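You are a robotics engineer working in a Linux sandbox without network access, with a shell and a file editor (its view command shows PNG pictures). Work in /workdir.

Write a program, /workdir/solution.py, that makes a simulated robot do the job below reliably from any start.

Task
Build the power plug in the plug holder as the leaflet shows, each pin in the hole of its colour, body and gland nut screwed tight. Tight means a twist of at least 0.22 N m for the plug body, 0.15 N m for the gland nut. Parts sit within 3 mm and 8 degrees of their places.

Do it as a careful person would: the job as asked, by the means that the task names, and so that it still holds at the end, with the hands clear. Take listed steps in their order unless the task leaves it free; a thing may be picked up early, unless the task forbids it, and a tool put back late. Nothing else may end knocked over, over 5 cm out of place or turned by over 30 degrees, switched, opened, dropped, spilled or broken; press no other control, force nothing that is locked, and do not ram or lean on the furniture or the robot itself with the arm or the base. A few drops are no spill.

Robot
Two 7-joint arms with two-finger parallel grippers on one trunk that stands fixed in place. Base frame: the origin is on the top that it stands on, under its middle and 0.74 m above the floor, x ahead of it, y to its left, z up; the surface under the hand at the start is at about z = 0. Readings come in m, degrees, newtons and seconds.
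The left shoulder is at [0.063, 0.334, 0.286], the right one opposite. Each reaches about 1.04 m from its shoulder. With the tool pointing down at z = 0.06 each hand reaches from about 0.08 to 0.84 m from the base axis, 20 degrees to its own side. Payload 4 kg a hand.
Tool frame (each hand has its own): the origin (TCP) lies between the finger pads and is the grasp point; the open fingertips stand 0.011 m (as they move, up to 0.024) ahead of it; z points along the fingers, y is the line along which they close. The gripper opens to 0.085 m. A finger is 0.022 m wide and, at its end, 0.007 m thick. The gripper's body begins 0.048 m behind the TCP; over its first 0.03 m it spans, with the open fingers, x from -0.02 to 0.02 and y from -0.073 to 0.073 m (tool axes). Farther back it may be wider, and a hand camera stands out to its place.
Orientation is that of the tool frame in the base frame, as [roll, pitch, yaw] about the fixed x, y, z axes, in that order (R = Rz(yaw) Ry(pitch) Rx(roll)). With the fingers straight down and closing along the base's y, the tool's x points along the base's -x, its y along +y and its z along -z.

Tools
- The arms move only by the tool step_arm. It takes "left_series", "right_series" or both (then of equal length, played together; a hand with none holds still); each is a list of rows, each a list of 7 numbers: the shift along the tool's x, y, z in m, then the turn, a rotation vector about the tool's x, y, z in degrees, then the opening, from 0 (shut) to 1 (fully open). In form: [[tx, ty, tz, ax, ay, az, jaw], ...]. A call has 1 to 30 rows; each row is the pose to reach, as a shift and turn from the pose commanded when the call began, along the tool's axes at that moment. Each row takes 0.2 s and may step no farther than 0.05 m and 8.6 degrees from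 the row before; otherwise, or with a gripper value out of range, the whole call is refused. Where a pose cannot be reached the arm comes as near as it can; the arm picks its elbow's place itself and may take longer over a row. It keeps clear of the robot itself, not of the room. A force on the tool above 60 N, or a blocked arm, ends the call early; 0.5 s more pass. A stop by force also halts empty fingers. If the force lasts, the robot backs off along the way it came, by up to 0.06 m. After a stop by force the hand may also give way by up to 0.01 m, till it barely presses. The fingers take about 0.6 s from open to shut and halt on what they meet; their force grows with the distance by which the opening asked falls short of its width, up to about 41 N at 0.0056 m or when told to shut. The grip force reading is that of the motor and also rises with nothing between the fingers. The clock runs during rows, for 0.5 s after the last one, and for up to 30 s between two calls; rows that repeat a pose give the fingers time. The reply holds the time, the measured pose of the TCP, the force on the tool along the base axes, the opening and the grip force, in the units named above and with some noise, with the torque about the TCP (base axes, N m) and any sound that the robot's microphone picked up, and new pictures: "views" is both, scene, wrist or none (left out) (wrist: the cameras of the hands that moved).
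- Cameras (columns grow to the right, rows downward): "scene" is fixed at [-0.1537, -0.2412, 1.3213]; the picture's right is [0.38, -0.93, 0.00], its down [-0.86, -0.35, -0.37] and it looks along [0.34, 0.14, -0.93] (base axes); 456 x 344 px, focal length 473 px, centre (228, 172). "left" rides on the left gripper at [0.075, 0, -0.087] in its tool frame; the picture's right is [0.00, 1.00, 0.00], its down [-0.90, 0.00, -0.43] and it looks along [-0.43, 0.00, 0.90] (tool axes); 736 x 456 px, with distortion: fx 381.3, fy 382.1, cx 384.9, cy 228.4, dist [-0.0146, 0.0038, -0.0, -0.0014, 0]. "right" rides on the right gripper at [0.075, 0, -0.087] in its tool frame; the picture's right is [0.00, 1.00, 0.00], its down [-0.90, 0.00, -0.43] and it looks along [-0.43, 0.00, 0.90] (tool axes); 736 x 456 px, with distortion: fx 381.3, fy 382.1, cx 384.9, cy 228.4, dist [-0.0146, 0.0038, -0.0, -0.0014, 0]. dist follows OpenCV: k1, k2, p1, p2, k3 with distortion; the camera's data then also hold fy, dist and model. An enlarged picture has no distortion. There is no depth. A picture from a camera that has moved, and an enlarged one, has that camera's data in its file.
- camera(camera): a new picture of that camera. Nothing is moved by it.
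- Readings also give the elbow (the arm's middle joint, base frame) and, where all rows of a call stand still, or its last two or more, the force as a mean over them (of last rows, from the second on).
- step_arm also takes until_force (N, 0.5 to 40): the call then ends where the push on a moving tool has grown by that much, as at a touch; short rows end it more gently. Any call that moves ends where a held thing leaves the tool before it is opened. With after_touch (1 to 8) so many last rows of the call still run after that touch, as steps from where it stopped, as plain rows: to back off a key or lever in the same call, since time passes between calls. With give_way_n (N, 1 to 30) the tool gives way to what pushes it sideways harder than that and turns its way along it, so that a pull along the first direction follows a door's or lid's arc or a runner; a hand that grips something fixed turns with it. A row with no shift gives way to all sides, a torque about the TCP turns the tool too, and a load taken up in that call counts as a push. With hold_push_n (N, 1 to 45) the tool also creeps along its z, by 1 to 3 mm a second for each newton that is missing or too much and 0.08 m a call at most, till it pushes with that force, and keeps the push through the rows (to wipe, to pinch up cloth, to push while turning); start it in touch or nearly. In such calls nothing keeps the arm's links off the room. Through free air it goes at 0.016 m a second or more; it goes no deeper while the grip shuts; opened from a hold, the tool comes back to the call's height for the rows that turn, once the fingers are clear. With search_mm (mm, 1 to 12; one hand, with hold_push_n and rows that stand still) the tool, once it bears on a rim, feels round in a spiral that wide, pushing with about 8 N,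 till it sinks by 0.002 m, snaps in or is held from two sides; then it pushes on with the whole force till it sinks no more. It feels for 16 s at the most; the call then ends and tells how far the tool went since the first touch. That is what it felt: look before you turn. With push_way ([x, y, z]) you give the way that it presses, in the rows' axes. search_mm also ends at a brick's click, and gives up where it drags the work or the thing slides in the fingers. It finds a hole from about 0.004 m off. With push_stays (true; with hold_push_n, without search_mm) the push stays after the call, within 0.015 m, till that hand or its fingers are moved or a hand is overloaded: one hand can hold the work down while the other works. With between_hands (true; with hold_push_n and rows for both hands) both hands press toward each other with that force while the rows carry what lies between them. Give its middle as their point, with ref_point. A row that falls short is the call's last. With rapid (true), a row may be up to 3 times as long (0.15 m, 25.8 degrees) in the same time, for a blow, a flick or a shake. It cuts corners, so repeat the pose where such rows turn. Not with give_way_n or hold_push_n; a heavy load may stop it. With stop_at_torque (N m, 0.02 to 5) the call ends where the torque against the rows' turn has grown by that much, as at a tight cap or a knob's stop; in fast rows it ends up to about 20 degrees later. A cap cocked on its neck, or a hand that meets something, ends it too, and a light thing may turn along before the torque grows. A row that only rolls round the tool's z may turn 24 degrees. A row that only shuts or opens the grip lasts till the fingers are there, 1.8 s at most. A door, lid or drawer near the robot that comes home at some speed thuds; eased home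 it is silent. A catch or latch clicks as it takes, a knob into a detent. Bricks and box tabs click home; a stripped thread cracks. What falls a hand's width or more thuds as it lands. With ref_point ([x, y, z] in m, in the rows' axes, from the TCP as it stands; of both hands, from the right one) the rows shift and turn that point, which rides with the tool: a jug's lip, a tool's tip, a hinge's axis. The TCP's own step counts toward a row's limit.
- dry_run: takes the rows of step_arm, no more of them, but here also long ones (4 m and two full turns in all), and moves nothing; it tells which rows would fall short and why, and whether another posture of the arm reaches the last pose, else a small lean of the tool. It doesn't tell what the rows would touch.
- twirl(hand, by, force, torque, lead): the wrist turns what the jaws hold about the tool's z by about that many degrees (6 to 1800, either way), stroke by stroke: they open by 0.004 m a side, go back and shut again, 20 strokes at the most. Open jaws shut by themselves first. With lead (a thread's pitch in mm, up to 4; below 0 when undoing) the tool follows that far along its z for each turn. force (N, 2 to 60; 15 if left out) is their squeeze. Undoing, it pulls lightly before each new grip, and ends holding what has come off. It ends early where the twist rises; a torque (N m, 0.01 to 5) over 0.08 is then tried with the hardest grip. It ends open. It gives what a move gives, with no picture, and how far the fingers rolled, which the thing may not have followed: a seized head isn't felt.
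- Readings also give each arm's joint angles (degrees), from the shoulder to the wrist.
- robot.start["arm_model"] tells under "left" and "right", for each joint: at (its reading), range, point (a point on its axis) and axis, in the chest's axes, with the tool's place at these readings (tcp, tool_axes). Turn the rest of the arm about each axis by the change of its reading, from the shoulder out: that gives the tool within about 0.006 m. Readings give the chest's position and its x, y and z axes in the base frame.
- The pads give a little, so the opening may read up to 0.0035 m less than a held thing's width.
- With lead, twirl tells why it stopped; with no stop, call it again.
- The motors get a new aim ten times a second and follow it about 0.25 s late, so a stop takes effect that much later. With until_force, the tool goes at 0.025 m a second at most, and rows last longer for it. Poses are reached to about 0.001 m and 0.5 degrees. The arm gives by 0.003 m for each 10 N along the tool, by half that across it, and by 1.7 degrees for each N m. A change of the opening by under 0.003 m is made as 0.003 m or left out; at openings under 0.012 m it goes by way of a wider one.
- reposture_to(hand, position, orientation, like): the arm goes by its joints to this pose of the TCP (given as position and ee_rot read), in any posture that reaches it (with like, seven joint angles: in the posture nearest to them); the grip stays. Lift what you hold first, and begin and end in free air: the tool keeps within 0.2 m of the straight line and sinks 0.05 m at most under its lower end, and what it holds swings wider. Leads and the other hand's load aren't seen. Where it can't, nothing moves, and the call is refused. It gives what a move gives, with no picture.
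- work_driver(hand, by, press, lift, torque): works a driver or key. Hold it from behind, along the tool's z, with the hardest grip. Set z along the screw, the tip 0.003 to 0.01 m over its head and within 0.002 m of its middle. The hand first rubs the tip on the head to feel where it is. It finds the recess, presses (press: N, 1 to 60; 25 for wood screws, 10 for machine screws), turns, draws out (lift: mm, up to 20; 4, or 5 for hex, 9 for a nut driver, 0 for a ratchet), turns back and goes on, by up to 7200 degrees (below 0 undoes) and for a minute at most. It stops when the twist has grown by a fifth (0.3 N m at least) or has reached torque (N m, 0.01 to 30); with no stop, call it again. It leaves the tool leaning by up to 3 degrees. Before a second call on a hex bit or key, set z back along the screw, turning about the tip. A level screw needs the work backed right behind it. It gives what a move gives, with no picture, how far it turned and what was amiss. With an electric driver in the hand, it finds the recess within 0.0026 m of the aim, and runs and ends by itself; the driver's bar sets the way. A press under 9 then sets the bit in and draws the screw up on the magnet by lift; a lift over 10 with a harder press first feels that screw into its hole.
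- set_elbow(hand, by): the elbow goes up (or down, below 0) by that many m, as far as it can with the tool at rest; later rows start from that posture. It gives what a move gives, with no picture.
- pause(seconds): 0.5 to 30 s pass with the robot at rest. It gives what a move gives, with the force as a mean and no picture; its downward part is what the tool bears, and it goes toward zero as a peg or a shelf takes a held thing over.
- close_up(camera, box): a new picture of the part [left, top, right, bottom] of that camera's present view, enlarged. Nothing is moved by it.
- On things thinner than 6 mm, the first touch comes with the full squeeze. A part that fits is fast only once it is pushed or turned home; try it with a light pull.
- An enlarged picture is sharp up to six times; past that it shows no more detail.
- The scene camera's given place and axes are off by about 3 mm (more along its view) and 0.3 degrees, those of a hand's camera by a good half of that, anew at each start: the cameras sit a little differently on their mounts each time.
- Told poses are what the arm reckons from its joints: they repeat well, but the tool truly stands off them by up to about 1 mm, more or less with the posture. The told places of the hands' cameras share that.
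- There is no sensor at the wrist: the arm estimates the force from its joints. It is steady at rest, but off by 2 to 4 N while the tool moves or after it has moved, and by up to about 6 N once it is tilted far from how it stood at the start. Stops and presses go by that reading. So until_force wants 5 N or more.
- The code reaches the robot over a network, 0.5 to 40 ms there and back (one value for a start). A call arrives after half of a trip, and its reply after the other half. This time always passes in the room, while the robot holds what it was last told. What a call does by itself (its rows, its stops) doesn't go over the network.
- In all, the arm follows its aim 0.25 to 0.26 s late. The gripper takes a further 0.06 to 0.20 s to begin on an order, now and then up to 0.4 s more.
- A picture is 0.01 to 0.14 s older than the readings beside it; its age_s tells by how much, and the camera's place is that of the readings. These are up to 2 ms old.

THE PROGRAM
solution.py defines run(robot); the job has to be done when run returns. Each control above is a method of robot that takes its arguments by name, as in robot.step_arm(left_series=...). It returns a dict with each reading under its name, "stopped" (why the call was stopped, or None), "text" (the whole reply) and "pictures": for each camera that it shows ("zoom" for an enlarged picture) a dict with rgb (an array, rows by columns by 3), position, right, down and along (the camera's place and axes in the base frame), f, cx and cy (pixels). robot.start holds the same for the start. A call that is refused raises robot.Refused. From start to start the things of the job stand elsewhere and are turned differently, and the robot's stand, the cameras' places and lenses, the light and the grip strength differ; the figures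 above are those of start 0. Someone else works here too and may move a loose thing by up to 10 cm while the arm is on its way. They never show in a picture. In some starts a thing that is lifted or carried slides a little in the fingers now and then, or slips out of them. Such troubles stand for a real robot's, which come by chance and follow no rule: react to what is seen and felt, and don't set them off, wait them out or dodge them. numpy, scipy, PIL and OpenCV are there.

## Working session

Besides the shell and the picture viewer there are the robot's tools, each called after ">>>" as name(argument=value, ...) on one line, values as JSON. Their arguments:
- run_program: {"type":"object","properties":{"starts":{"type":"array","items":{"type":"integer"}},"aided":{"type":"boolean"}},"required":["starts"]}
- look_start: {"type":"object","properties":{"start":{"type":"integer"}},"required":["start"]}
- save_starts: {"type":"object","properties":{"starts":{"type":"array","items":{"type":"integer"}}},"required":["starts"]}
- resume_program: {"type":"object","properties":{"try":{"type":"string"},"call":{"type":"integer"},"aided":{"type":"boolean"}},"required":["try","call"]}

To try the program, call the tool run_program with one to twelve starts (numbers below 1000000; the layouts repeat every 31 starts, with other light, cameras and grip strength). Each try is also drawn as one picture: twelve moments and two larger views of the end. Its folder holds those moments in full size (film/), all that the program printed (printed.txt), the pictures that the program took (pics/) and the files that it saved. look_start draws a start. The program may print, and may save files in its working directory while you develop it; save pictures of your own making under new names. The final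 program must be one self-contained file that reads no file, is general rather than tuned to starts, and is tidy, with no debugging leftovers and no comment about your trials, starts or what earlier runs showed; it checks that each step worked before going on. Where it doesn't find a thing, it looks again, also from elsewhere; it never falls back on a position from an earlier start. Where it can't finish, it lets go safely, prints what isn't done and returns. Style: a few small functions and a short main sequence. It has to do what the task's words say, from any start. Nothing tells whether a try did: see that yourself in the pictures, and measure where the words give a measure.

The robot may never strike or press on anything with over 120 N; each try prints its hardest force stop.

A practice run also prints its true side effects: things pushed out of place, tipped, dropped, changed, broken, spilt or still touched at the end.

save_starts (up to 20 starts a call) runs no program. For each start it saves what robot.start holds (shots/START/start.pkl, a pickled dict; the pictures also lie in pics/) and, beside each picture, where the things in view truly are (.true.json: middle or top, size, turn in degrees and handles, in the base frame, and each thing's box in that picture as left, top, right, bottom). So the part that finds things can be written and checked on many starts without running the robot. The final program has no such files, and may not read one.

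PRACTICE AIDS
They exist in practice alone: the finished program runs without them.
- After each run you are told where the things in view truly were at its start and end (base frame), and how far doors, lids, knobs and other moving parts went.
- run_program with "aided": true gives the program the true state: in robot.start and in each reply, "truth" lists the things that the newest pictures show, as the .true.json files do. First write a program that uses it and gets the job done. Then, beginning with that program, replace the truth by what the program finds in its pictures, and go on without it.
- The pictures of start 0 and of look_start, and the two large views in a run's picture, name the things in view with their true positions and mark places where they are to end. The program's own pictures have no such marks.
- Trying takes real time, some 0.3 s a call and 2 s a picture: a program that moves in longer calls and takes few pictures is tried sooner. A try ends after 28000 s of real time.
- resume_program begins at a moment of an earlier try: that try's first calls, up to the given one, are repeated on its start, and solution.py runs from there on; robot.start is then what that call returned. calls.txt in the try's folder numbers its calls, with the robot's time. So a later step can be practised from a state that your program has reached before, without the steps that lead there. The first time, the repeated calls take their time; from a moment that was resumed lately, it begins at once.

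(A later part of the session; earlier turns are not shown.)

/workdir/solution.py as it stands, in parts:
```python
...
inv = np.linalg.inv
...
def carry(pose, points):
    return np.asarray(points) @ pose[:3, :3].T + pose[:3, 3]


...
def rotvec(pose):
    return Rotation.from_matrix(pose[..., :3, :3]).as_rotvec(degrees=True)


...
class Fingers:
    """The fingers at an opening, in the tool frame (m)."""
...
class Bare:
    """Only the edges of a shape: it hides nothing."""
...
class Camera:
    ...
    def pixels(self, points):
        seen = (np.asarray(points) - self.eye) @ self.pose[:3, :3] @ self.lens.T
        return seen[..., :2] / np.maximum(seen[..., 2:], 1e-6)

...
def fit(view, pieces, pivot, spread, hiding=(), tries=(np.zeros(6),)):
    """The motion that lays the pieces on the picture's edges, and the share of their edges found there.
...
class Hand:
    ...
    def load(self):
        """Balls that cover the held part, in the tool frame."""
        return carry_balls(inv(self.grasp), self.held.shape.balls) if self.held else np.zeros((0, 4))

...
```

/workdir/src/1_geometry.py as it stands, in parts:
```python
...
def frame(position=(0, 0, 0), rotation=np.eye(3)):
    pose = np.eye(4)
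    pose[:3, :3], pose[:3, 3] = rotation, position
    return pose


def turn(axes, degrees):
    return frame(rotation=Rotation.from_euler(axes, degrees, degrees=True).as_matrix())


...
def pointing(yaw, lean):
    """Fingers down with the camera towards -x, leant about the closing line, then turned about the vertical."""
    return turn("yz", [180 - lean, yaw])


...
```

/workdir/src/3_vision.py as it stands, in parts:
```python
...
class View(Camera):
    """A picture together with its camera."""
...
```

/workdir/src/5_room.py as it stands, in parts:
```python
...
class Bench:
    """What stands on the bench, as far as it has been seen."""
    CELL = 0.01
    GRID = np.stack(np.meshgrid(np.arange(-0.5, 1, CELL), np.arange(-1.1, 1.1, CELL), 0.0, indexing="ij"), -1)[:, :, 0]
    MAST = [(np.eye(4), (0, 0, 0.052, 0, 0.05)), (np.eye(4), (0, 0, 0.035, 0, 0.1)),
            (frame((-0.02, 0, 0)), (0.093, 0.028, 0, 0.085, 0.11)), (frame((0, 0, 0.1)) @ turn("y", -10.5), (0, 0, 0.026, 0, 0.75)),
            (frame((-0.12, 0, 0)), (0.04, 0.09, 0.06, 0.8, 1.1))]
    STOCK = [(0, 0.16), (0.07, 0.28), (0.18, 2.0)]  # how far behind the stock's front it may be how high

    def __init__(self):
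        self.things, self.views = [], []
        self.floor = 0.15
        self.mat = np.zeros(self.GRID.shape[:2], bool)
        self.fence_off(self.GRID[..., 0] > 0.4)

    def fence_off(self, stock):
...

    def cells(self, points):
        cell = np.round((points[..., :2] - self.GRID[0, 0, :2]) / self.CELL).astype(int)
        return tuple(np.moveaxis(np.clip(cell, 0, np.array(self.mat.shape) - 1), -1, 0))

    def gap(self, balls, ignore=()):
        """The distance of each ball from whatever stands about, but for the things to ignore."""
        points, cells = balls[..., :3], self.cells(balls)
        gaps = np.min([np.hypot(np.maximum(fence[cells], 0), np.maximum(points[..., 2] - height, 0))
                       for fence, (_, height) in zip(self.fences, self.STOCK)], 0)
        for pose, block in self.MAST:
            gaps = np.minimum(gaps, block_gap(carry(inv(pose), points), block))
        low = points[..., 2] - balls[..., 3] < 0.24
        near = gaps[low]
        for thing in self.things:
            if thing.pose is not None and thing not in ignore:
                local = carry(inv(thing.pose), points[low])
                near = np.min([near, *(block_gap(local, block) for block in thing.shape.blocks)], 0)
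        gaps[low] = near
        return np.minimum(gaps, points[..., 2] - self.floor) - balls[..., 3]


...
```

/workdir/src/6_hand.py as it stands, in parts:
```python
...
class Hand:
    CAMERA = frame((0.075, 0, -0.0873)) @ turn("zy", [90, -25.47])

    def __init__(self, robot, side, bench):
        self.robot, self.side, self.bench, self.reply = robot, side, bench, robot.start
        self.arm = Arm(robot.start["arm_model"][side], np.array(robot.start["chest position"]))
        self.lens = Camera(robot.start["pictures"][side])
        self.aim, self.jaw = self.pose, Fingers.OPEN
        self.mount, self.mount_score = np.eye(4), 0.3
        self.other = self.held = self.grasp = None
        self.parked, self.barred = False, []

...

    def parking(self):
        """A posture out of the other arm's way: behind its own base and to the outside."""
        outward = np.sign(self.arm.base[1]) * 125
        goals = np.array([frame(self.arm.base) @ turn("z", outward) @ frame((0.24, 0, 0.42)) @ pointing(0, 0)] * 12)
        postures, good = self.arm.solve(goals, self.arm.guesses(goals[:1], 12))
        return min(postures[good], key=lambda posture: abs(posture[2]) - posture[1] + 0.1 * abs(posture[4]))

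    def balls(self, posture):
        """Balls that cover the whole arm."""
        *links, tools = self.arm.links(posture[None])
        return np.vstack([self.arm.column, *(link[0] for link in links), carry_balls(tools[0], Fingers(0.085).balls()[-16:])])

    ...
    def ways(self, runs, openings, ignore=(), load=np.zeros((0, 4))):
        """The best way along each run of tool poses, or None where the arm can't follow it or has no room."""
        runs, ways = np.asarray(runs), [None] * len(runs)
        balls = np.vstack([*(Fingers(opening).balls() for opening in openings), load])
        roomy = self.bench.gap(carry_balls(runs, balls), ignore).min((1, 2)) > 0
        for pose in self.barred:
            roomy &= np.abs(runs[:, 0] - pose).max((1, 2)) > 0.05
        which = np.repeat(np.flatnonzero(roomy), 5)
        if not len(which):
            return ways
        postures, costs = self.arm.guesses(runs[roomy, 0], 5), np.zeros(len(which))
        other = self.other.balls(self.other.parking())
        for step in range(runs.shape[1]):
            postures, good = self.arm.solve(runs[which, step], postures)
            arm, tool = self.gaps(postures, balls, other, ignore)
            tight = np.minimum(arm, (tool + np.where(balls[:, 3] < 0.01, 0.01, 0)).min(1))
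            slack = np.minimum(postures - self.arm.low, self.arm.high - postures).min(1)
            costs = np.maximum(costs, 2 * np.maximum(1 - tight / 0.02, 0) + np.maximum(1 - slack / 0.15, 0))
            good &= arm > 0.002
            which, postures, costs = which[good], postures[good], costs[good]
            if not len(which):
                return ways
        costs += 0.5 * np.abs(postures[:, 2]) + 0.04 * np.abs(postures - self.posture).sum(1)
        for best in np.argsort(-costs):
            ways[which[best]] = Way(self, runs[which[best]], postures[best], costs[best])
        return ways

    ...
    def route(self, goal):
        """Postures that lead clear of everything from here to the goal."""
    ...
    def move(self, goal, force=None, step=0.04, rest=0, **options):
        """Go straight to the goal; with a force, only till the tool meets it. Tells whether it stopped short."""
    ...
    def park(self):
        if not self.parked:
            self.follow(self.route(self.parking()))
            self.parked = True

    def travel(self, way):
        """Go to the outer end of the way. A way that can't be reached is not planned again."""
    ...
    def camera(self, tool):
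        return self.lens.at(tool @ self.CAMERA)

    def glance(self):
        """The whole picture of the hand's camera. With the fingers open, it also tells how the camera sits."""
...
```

View /workdir/dev/a.png

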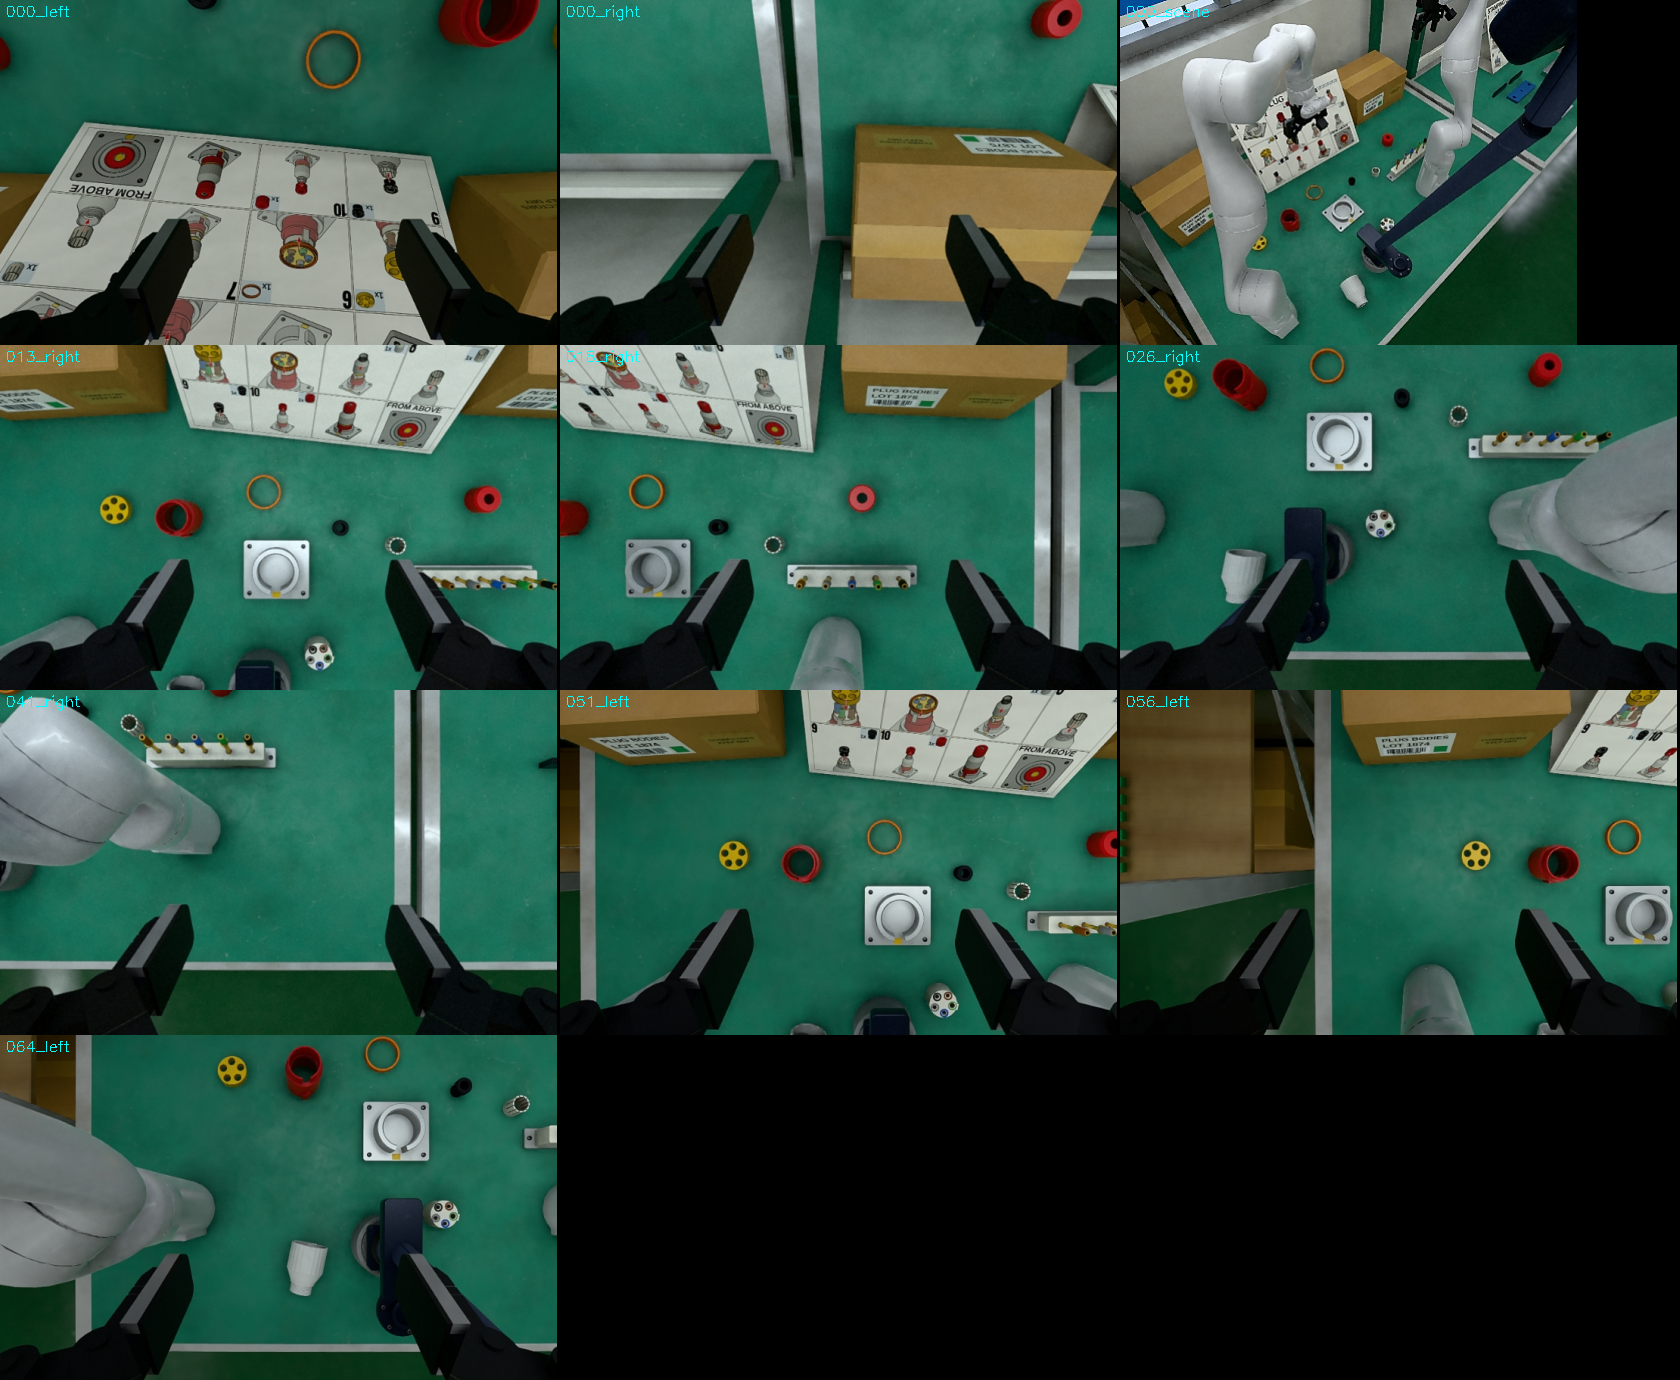

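```bash
cd /workdir && python3 - <<'EOF'
p='/workdir/src/6_hand.py'; s=open(p).read()
a=s.index('    def parking(self):'); b=s.index('    def balls(self, posture):')
s=s[:a]+s[b:]
s=s.replace('''turn("zy", [90, -25.47])
''','''turn("zy", [90, -25.47])
    PARKED = np.radians([0, -40, 0, 50, 0, 90, 0])  # drawn back above its own base
''').replace("self.other.balls(self.other.parking())","self.other.balls(self.PARKED)").replace("self.route(self.parking())","self.route(self.PARKED)")
open(p,'w').write(s)
p='/workdir/src/5_room.py'; s=open(p).read()
a=s.index('    STOCK = ['); b=s.index('    def cells(')
s=s[:a]+'''    HEIGHTS = (0.16, 0.28, 2.0)  # of what may stand at the stock's front, a little behind it, and far behind or beside the bench

    def __init__(self):
        self.things, self.views = [], []
        self.floor = 0.15
        self.mat = np.zeros(self.GRID.shape[:2], bool)
        self.fence_off(self.GRID[..., 0] > 0.4, -0.7, 0.5)

    def fence_off(self, stock, right, left):
        """Keep the arms from the stock's cells and all behind them, and from beyond the bench's two ends."""
        x, y, stock = self.GRID[..., 0], self.GRID[..., 1], np.logical_or.accumulate(stock)
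        front, behind, far = (np.pad(stock, ((cells, 0), (0, 0)))[:len(stock)] for cells in (0, 7, 18))
        far |= (x > 0.05) & ((y < right) | (y > left))
        self.fences = [self.CELL * (distance_transform_edt(~cells) - 0.5) for cells in (front, behind, far)]

'''+s[b:]
s=s.replace("for fence, (_, height) in zip(self.fences, self.STOCK)","for fence, height in zip(self.fences, self.HEIGHTS)")
open(p,'w').write(s)
EOF
cat > dev/s_main.py <<'EOF'
import pickle,time
np.set_printoptions(suppress=True, linewidth=200, precision=2)
def run(robot):
    bench=Bench(); hands=[Hand(robot,s,bench) for s in ('left','right')]
    hands[0].other,hands[1].other=hands[1],hands[0]
    for h in hands:
        p=h.aim.copy(); p[:3,3]+=[-0.1,0,0.1]; p[1,3]=np.clip(p[1,3],-0.36,0.36); h.move(p)
    out=[]
    for h in hands[::-1]:
        s=np.sign(h.arm.base[1])
        for x,y,yaw in ((0.28,0.26,180),(0.08,0.14,0)):
            t=time.time()
            turns=np.array([0,20,-20,40,-40,180,160,200,90,-90])
            runs=[[frame((x,s*y,0.5))@pointing(yaw+a,-25.47)@frame(-h.CAMERA[:3,3])] for a in turns]
            ways=h.ways(runs,[0.085]); c=[w.cost+0.01*abs(a) if w else 99 for w,a in zip(ways,turns)]; w=ways[int(np.argmin(c))]
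            t1=time.time()
            try: h.travel(w)
            except Trouble as e: print(e); continue
            v=h.glance(); print(h.side,turns[np.argmin(c)],round(min(c),2),np.degrees(h.posture).round(),h.reply['time'],round(time.time()-t1,1),h.mount[:3,3]*1000,round(h.mount_score,2))
            out.append(dict(rgb=v.rgb,lens=v.lens,pose=v.pose,tool=h.pose))
    hands[0].park()
    p=robot.camera(camera='scene')['pictures']['scene']; v=View(p); out.append(dict(rgb=v.rgb,lens=v.lens,pose=v.pose,tool=None))
    pickle.dump(out,open('views.pkl','wb'))
EOF
cat src/1_geometry.py src/2_shapes.py src/3_vision.py src/5_room.py src/6_hand.py dev/s_main.py > solution.py; python3 -c "import solution"
```

```text
(no output)
```

>>> run_program(starts=[28,6,27], aided=true)

```text
start 28: the program ran to its end; ended at 62 s after 22 calls; force stops 0; side effects: none; picture: runs/033_start28/film.png
truly, at the start (base frame, m): plug shell middle [0.277, 0.132, 0.032], turned -82.0 degrees; contact carrier middle [0.05, -0.098, 0.015], turned -12.0 degrees; pin retainer middle [0.292, 0.253, 0.006], turned 93.0 degrees; sealing ring middle [0.323, -0.003, 0.004], turned 134.0 degrees; clamping cage middle [0.232, -0.228, 0.012], turned -167.0 degrees; cable grommet middle [0.262, -0.133, 0.013], turned 104.0 degrees; plug body middle [-0.037, 0.13, 0.03], turned 161.0 degrees; gland nut middle [0.31, -0.376, 0.017], turned -100.0 degrees; leaflet middle [0.508, -0.094, 0.133], turned -96.0 degrees; parts carton middle [0.555, -0.49, 0.075], turned -92.0 degrees; parts carton middle [0.555, 0.31, 0.075], turned -87.0 degrees
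truly, at the end (base frame, m): plug shell middle [0.277, 0.132, 0.032], turned -82.0 degrees; contact carrier middle [0.05, -0.098, 0.015], turned -12.0 degrees; brown contact pin middle [0.18, -0.284, 0.048], turned -90.0 degrees; grey contact pin middle [0.18, -0.322, 0.048], turned -90.0 degrees; pin retainer middle [0.292, 0.253, 0.006], turned 93.0 degrees; sealing ring middle [0.323, -0.003, 0.004], turned 134.0 degrees; clamping cage middle [0.232, -0.228, 0.012], turned -167.0 degrees; plug body middle [-0.037, 0.13, 0.03], turned 161.0 degrees; gland nut middle [0.31, -0.376, 0.017], turned -100.0 degrees
right 20 0.4 [ 13. -36.   1. 118.  -3.  72.   8.] 23.5 7.9 [ 1.28 -0.48 -4.1 ] 0.88
right 0 0.22 [ 41.  -7.  -4. 103. -19. 101. 134.] 31.6 3.5 [ 1.28 -0.48 -4.1 ] 0.88
left -20 0.43 [ 12. -35.   0. 118.  -4.  72.   8.] 45.9 5.8 [-0.71 -0.68  2.4 ] 0.81
left 0 0.22 [ 42.  -6.  -3. 103. -18. 102. 134.] 54.0 3.8 [-1.82 -0.42  2.43] 0.91

start 6: the program crashed; ended at 18 s after 3 calls; force stops 0; side effects: none; picture: runs/033_start6/film.png
truly, at the start (base frame, m): plug shell middle [0.295, 0.23, 0.032], turned -79.0 degrees; contact carrier middle [0.013, 0.179, 0.015], turned -38.0 degrees; pin retainer middle [0.309, 0.335, 0.006], turned 76.0 degrees; sealing ring middle [0.026, 0.422, 0.004], turned 175.0 degrees; clamping cage middle [0.154, 0.102, 0.012], turned 144.0 degrees; cable grommet middle [-0.007, -0.104, 0.013], turned 51.0 degrees; plug body middle [0.279, 0.493, 0.03], turned -133.0 degrees; gland nut middle [0.191, -0.013, 0.017], turned -152.0 degrees; leaflet middle [0.507, 0.154, 0.133], turned -86.0 degrees; parts carton middle [0.505, -0.24, 0.075], turned -92.0 degrees; parts carton middle [0.505, 0.56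, 0.075], turned -87.0 degrees
truly, at the end (base frame, m): plug shell middle [0.295, 0.23, 0.032], turned -79.0 degrees; contact carrier middle [0.013, 0.179, 0.015], turned -38.0 degrees; pin retainer middle [0.309, 0.335, 0.006], turned 76.0 degrees; sealing ring middle [0.026, 0.422, 0.004], turned 175.0 degrees; clamping cage middle [0.154, 0.102, 0.012], turned 144.0 degrees; cable grommet middle [-0.007, -0.104, 0.013], turned 51.0 degrees; plug body middle [0.279, 0.493, 0.03], turned -133.0 degrees; gland nut middle [0.191, -0.013, 0.017], turned -152.0 degrees; leaflet middle [0.507, 0.154, 0.133], turned -86.0 degrees; parts carton middle [0.505, 0.56, 0.075], turned -87.0 degrees
no clear route for the left arm
no clear route for the left arm
no clear route for the left arm
no clear route for the left arm
Traceback (most recent call last):
  File "solution.py", line 680, in run
    hands[0].park()
    ~~~~~~~~~~~~~^^
  File "solution.py", line 623, in park
    self.follow(self.route(self.PARKED))
                ~~~~~~~~~~^^^^^^^^^^^^^
  File "solution.py", line 570, in route
    raise Trouble(f"no clear route for the {self.side} arm")
<run_path>.Trouble: no clear route for the left arm

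start 27: the program ran to its end; ended at 69 s after 28 calls; force stops 0; side effects: none; picture: runs/033_start27/film.png
truly, at the start (base frame, m): plug shell middle [0.063, 0.546, 0.032], turned 140.0 degrees; contact carrier middle [0.33, 0.359, 0.015], turned 103.0 degrees; sealing ring middle [0.165, 0.391, 0.004], turned -55.0 degrees; clamping cage middle [0.375, 0.222, 0.012], turned 108.0 degrees; cable grommet middle [0.302, 0.146, 0.013], turned -77.0 degrees; plug body middle [0.282, 0.26, 0.03], turned 57.0 degrees; gland nut middle [0.23, 0.155, 0.017], turned 104.0 degrees; leaflet middle [0.524, 0.187, 0.133], turned -85.0 degrees; parts carton middle [0.555, 0.61, 0.075], turned -87.0 degrees; parts carton middle [0.555, -0.19, 0.075], turned -92.0 degrees
truly, at the end (base frame, m): plug shell middle [0.063, 0.546, 0.032], turned 140.0 degrees; contact carrier middle [0.33, 0.359, 0.015], turned 103.0 degrees; green contact pin middle [0.18, -0.098, 0.049], turned -90.0 degrees; brown contact pin middle [0.18, 0.016, 0.048], turned -90.0 degrees; black contact pin middle [0.18, -0.136, 0.048], turned -90.0 degrees; grey contact pin middle [0.18, -0.022, 0.048], turned -90.0 degrees; sealing ring middle [0.165, 0.391, 0.004], turned -55.0 degrees; clamping cage middle [0.375, 0.222, 0.012], turned 108.0 degrees; cable grommet middle [0.302, 0.146, 0.013], turned -77.0 degrees; plug body middle [0.282, 0.26, 0.03], turned 57.0 degrees; gland nut middle [0.23, 0.155, 0.017], turned 104.0 degrees
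right 0 0.35 [  61.  -32.    4.  118. -156.  -81.  121.] 25.9 9.1 [-0.61  0.07  3.05] 0.85
right 0 0.33 [ 42.  -7.  -3. 103. -19. 101. 134.] 39.2 5.2 [-0.02  1.14  2.96] 0.88
left -20 0.32 [ 12. -36.   0. 118.  -3.  72.   8.] 52.7 6.1 [2.03 0.6  2.33] 0.87
left 0 0.22 [ 41.  -6.  -4. 103. -18. 102. 134.] 60.9 3.7 [1.4  1.34 2.56] 0.87
```

```bash
cd /workdir && cat > /tmp/t3.py <<'EOF'
import sys,json,glob; sys.path.insert(0,'/workdir')
from solution import *
import pickle
from PIL import Image
for run in ('033_start28','033_start27'):
    V=pickle.load(open(f'runs/{run}/views.pkl','rb'))
    fs=[f for f in sorted(glob.glob(f'runs/{run}/pics/*.png')) if '000_' not in f and 'scene' not in f]
    for f,d in zip(fs,V):
        p=json.load(open(f[:-4]+'.json')); p['rgb']=np.array(Image.open(f).convert('RGB')); v=View(p)
        rel=inv(d['tool']@Hand.CAMERA)@v.pose
        m,s=fit(v,[(Bare(Fingers(.085)),d['tool'])],v.pose,[1.2,1.2,2,.12,.12,.12]); M=inv(v.pose)@inv(m)@v.pose
        print(f[-13:],rel[:3,3]*1000,rotvec(rel),'|',M[:3,3]*1000,rotvec(M),round(s,2),v.pixels(carry(m@d['tool'],[[0.011,0.0439,-0.0268],[0.011,-0.0439,-0.0268],[0,0.0427,0.0106]])).ravel())
EOF
python3 /tmp/t3.py
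```

```text
010_right.png [-0.53  0.83 -0.16] [ 0.07 -0.04 -0.08] | [ 1.28 -0.48 -4.1 ] [-0.01  0.01 -0.02] 0.88 [574.86 367.61 187.29 366.83 512.56 305.81]
014_right.png [ 0.39 -1.1   0.03] [-0.09  0.01 -0.02] | [ 0.35  1.13 -4.2 ] [-0.03 -0.02 -0.04] 0.86 [574.81 367.67 187.23 367.3  512.48 305.51]
/022_left.png [-0.52  0.24 -0.17] [ 0.   -0.01 -0.04] | [-0.71 -0.68  2.4 ] [ 0.02 -0.04 -0.02] 0.81 [600.09 382.3  181.1  381.71 526.2  312.25]
/026_left.png [ 0.56 -0.19 -0.12] [-0.1   0.01 -0.1 ] | [-1.82 -0.42  2.43] [ 0.02 -0.05  0.01] 0.91 [600.13 382.58 180.95 381.82 526.21 312.22]
013_right.png [ 0.34  0.52 -0.07] [0.04 0.04 0.03] | [-0.61  0.07  3.05] [ 0.   -0.02 -0.02] 0.85 [597.01 378.62 173.95 378.78 523.49 309.4 ]
021_right.png [-0.21 -0.69  0.08] [-0.02  0.03  0.03] | [-0.02  1.14  2.96] [-0.01 -0.01 -0.03] 0.88 [596.92 378.79 173.76 378.92 523.43 309.34]
/029_left.png [-0.31  0.49 -0.01] [0.02 0.01 0.06] | [2.03 0.6  2.33] [-0.01  0.02 -0.05] 0.87 [585.56 374.67 166.16 374.84 516.18 307.09]
/033_left.png [ 0.36 -0.39 -0.22] [-0.05  0.    0.04] | [1.4  1.34 2.56] [-0.01  0.02 -0.04] 0.87 [585.51 374.95 166.15 375.01 516.19 307.13]
```

```bash
cd /workdir; ls; ls src dev runs | head -100; wc -l src/*; cat src/1_geometry.py src/2_shapes.py
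```

```text
dev
pics
runs
shots
solution.py
src
start0
dev:
a.png
b.png
ba.py
g1.py
g2.py
g3.py
g4.py
g5.py
g6.py
geo.py
he_left.npy
he_right.npy
kin.py
leaf.png
lib0.py
m.py
meas.py
mont.py
s_main.py
scene_m0.png
scene_m1.png
scene_m2.png
shapes0.py
tab.py
vis.py
x_data.py
x_lib.py
x_main.py
xb.sh

runs:
002_start1
004_start0
005_start0
006_start0
007_start0
008_start0
009_start0
010_start0
011_start0
012_start0
013_start0
014_start0
015_start0
016_start0
017_start0
018_start0
019_start0
020_start0
021_start0
022_start0
023_start0
024_start0
025_start0
026_start0
027_start0
028_start0
029_start0
030_start0
031_start0
032_start28
033_start27
033_start28
033_start6

src:
1_geometry.py
2_shapes.py
3_vision.py
5_room.py
6_hand.py
   72 src/1_geometry.py
  133 src/2_shapes.py
  134 src/3_vision.py
  132 src/5_room.py
  188 src/6_hand.py
  659 total
"""Builds the power plug in its holder.

Every part is a turned shape of known outline. The hand cameras find the parts by colour and silhouette, and
measure them by fitting their edges. Each part is measured again in the fingers, together with the plug below it,
just before it goes in, and once more after it was let go.
"""
import copy
import itertools
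import warnings
from dataclasses import dataclass

import cv2
import numpy as np
from scipy.ndimage import distance_transform_edt
from scipy.optimize import linear_sum_assignment
from scipy.spatial import KDTree
from scipy.spatial.transform import Rotation

inv = np.linalg.inv
warnings.filterwarnings("ignore", "Gimbal lock")


class Trouble(Exception):
    """A step did not work out."""


# ---------------------------------------------------------------- poses

def frame(position=(0, 0, 0), rotation=np.eye(3)):
    pose = np.eye(4)
    pose[:3, :3], pose[:3, 3] = rotation, position
    return pose


def turn(axes, degrees):
    return frame(rotation=Rotation.from_euler(axes, degrees, degrees=True).as_matrix())


def lift(z):
    return frame((0, 0, z))


def pointing(yaw, lean):
    """Fingers down with the camera towards -x, leant about the closing line, then turned about the vertical."""
    return turn("yz", [180 - lean, yaw])


def carry(pose, points):
    return np.asarray(points) @ pose[:3, :3].T + pose[:3, 3]


def nudge(six, pivot=np.eye(4)):
    """The motion by a shift and a rotation vector, both in the axes of the pivot."""
    return pivot @ frame(six[:3], Rotation.from_rotvec(six[3:]).as_matrix()) @ inv(pivot)


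def rotvec(pose):
    return Rotation.from_matrix(pose[..., :3, :3]).as_rotvec(degrees=True)


def tilt(pose):
    return np.degrees(np.arccos(np.clip(pose[2, 2], -1, 1)))


def heading(pose):
    return np.degrees(np.arctan2(pose[1, 0] - pose[0, 1], pose[0, 0] + pose[1, 1]))


def wrap(angle, period=360):
    return (angle + period / 2) % period - period / 2


# ---------------------------------------------------------------- the parts' shapes (mm, z up, keys towards +x)

def circle(r, z, x=0.0, y=0.0):
    """A circle as short pieces of edge."""
    angles = np.linspace(0, 2 * np.pi, int(np.clip(3 * r, 14, 60)), endpoint=False)[:, None] + [-0.01, 0.01]
    return np.stack([x + r * np.cos(angles), y + r * np.sin(angles), z + 0 * angles], -1)


def line(*corners):
    """A chain of lines as short pieces of edge."""
    pieces = []
    for a, b in itertools.pairwise(np.array(corners, float)):
        length = np.linalg.norm(b - a)
        count = int(np.clip(length / 1.2, 2, 24))
        pieces.append(a + (b - a) * ((np.arange(count)[:, None] + 0.5) / count + np.array([-0.1, 0.1]) / length)[..., None])
    return np.concatenate(pieces)


def mirrored(*corners):
    return np.concatenate([line(*corners), line(*corners) * [1, -1, 1]])


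class Shape:
    """A turned shape.

    outline: its section as (radius, height); corners given as lists show no rim.
    blocks: what it takes up, as (half length, half width, rounding, bottom, top).
    marks: further edges.  slot: half width and bottom of a cut through the wall."""

    def __init__(self, outline, blocks, marks=(), slot=(0, 0)):
        self.outline, self.blocks, self.slot = np.array(outline, float), np.array(blocks) / 1000, slot
        self.radius, self.height = self.blocks[:, 2].max(), self.blocks[:, 4].max()
        section = cv2.fillPoly(np.zeros((1000, 700), np.uint8), [np.int32(10 * self.outline + [0, 50])], 1)
        self.section = cv2.erode(section, np.ones((5, 5)))
        rims = [circle(*corner) for corner in outline if isinstance(corner, tuple)]
        self.fixed = np.concatenate([*(rim[~self.in_slot(rim[:, 0])] for rim in rims), *marks])
        rounds = circle(7, 0)[:, 0] / 7
        self.hull = np.concatenate([r * rounds + np.sign(rounds) * [a, b, 0] + [0, 0, z]
                                    for a, b, r, *ends in self.blocks for z in ends])

    def in_slot(self, mm):
        return (mm[..., 0] > 0) & (np.abs(mm[..., 1]) < self.slot[0]) & (mm[..., 2] > self.slot[1])

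    def holds(self, points):
        mm = 1000 * points
        row = np.clip(10 * mm[..., 2] + 50.5, 0, 999).astype(int)
        column = np.clip(10 * np.hypot(mm[..., 0], mm[..., 1]) + 0.5, 0, 699).astype(int)
        return (self.section[row, column] > 0) & ~self.in_slot(mm)

    def edges(self, eye):
        """Its rims and marks, and its flanks as they show from the eye, in m."""
        pieces = [self.fixed]
        away, bearing = 1000 * np.hypot(eye[0], eye[1]) + 1e-6, np.arctan2(eye[1], eye[0])
        for (r0, z0), (r1, z1) in itertools.pairwise(self.outline):
            cosine = (r0 + (r1 - r0) / (z1 - z0) * (1000 * eye[2] - z0)) / away if z1 - z0 > 2 else 1
            for angle in bearing + np.arccos(cosine) * np.array([-1, 1]) if abs(cosine) < 0.9 else ():
                pieces.append(line(*[(r * np.cos(angle), r * np.sin(angle), z) for r, z in ((r0, z0), (r1, z1))]))
        return np.concatenate(pieces) / 1000


class Fingers:
    """The fingers at an opening, in the tool frame (m)."""
    OPEN = 0.085

    def __init__(self, opening):
        self.half = opening / 2
        self.tip = np.sqrt(0.0565 ** 2 - (self.half - 0.0058) ** 2) - 0.0323

    def holds(self, points):
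        x, y, back = np.abs(points[..., 0]), np.abs(points[..., 1]) - self.half, self.tip - points[..., 2]
        pad = (x < 0.0115) & (y > 0) & (y < np.where(back > 0.005, 0.014, 0.0075)) & (back > -0.0005)
        return pad | ((x < 0.02) & (back > 0.04) & (y > np.interp(points[..., 2], [-0.05, -0.02], [-self.half, 0])))

    def edges(self, eye):
        """The edges of the pads when fully open, as the hand's own camera sees them."""
        return np.concatenate([mirrored((11, 49.1, 5), (11, 49.1, -26.8), (11, 43.94, -26.8)),
                               mirrored((11, 43.94, 5), (11, 43.94, -26.8), (-11, 43.94, -26.8)),
                               mirrored((-11, 42.66, -26.8), (-11, 42.66, 5)),
                               mirrored((-6, 42.66, 10.6), (6, 42.66, 10.6)),
                               mirrored((10, 43.7, 8.5), (10, 48.1, 8.5))]) / 1000

    def balls(self):
        """Balls (x, y, z, radius) that cover the hand, with a margin."""
        half, tip = self.half, self.tip
        side = [(x, half + y, tip - back, 0.0015) for x in (-0.0105, 0, 0.0105)
                for y, back in ((0.0005, 0.0015), (0.0065, 0.0015), (0.012, 0.008))]
        side += [(x, half + 0.007, tip - back, 0.008) for x in (-0.005, 0.005) for back in (0.016, 0.03)]
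        side += [(0, half + 0.018, tip - 0.05, 0.023), (0, 0.6 * half + 0.032, -0.055, 0.022),
                 (0, 0.056, -0.075, 0.023), (0.05, 0.026, -0.146, 0.034)]
        middle = [(0, 0, -0.088, 0.042), (0, 0, -0.122, 0.048), (0.08, 0, -0.097, 0.027), (0.052, 0, -0.11, 0.02)]
        return np.array(side + [(x, -y, z, r) for x, y, z, r in side] + middle)


class Bare:
    """Only the edges of a shape: it hides nothing."""

    def __init__(self, shape):
        self.edges = shape.edges

    def holds(self, points):
        return np.zeros(points.shape[:-1], bool)


HOLES = [(15.15 * np.cos(a), 15.15 * np.sin(a)) for a in np.radians(72 * np.arange(5))]
PIN_PITCH = 0.038

HOLDER = Shape([[29.85, 10], [38.2, 10], (38.2, 35), (30.9, 35), (29.85, 30.6), (29.85, 10)],
               [(44, 50, 6, 0, 10), (0, 0, 38.2, 0, 35)],
               [mirrored((44, 56, 10), (-44, 56, 10)), mirrored((50, 50, 10), (50, 0, 10)),
                mirrored((-50, 50, 10), (-50, 0, 10)), mirrored((36.9, 9.8, 35), (29.9, 7.9, 35)),
                mirrored((38.3, 0, 10), (38.3, 6.9, 10), (48.25, 6.9, 10), (48.25, 0, 10)),
                *(circle(4, 11.8, x, y) for x in (-40, 40) for y in (-46, 46))], slot=(10.5, 0))
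RACK = Shape([[0, 0], [0, 0]], [(20, 113, 0, 0, 6), (15, 95, 0, 0, 32), (0, 76, 5, 0, 89)], [line((0, 0, 0), (1, 0, 0))])
SHELL = Shape([(24.9, 0), (28.8, 0), [28.8, 39], [29.55, 40.5], (29.55, 47), (25.7, 47), (25.7, 63.3), (25, 64), (23.8, 64),
               (23.1, 63.2), (23.1, 44), (20, 44), [20, 41], [24.9, 41]],
              [(0, 0, 29.5, 0, 47), (0, 0, 25.7, 0, 64)],
              [mirrored((24.9, 6.5, 47), (24.9, 6.5, 63.3), (22.4, 6.2, 63.9), (22.2, 6.2, 47))], slot=(7, 47.5))
CARRIER = Shape([[0, 0], [21.4, 0], (22.55, 1.2), (22.55, 30), [0, 30]], [(0, 0, 22.5, 0, 30)],
                [*(circle(7.08, 30, *hole) for hole in HOLES), circle(5.55, 30, *HOLES[0]),
                 *(circle(4.53, 30, *hole) for hole in HOLES[1:]), mirrored((22, 5.35, 30), (24.8, 5.35, 30), (24.8, 0, 30))])
PIN = Shape([[0, 0], [1.5, 0], (2.6, 2), [2.6, 61], (6.5, 61), (6.5, 63.5), (5.3, 63.5), (5.3, 81.5), (4.1, 83), (2.5, 83),
             [2.5, 75], [0, 75]], [(0, 0, 3, 0, 61), (0, 0, 6.5, 61, 64), (0, 0, 5.3, 64, 83)])
RETAINER = Shape([[0, 0], (24.25, 0.2), (24.25, 11.6), [0, 11.6]], [(0, 0, 24.2, 0, 12)],
                 [circle(5.95, 11.4, *hole) for hole in HOLES])
RING = Shape([(26.1, 0.2), (29.45, 0.2), (29.45, 7.6), (26.1, 7.6)], [(0, 0, 29.5, 0, 8)])
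BODY = Shape([(26.8, 0), (29.4, 0), (29.4, 42), (18.7, 62.5), [18.7, 64.5], [17.2, 64.5], (17.2, 78.8), (14.6, 78.8), [14.6, 60],
              [26.8, 40]], [(0, 0, 29.5, 0, 42), (0, 0, 24.5, 0, 52), (0, 0, 19.5, 0, 63), (0, 0, 17.3, 0, 79)])
CAGE = Shape([(11.85, 0), (14.1, 0), (14.1, 23.4), [13.4, 24], (12.9, 24), (11.85, 23)], [(0, 0, 14.1, 0, 24)])
GROMMET = Shape([[7, 0], [10.7, 0], (11.35, 0.7), [11.35, 16], (13.45, 16), (13.45, 24.3), [12.4, 25], [7.8, 25], (7.05, 24.2)],
                [(0, 0, 11.4, 0, 16), (0, 0, 13.5, 16, 25)])
NUT = Shape([[18, 0], (22.5, 0), (22.5, 28.4), (20.1, 33), (8.92, 33), (8.92, 28.5), [18, 28.5]], [(0, 0, 22.5, 0, 33)])
```

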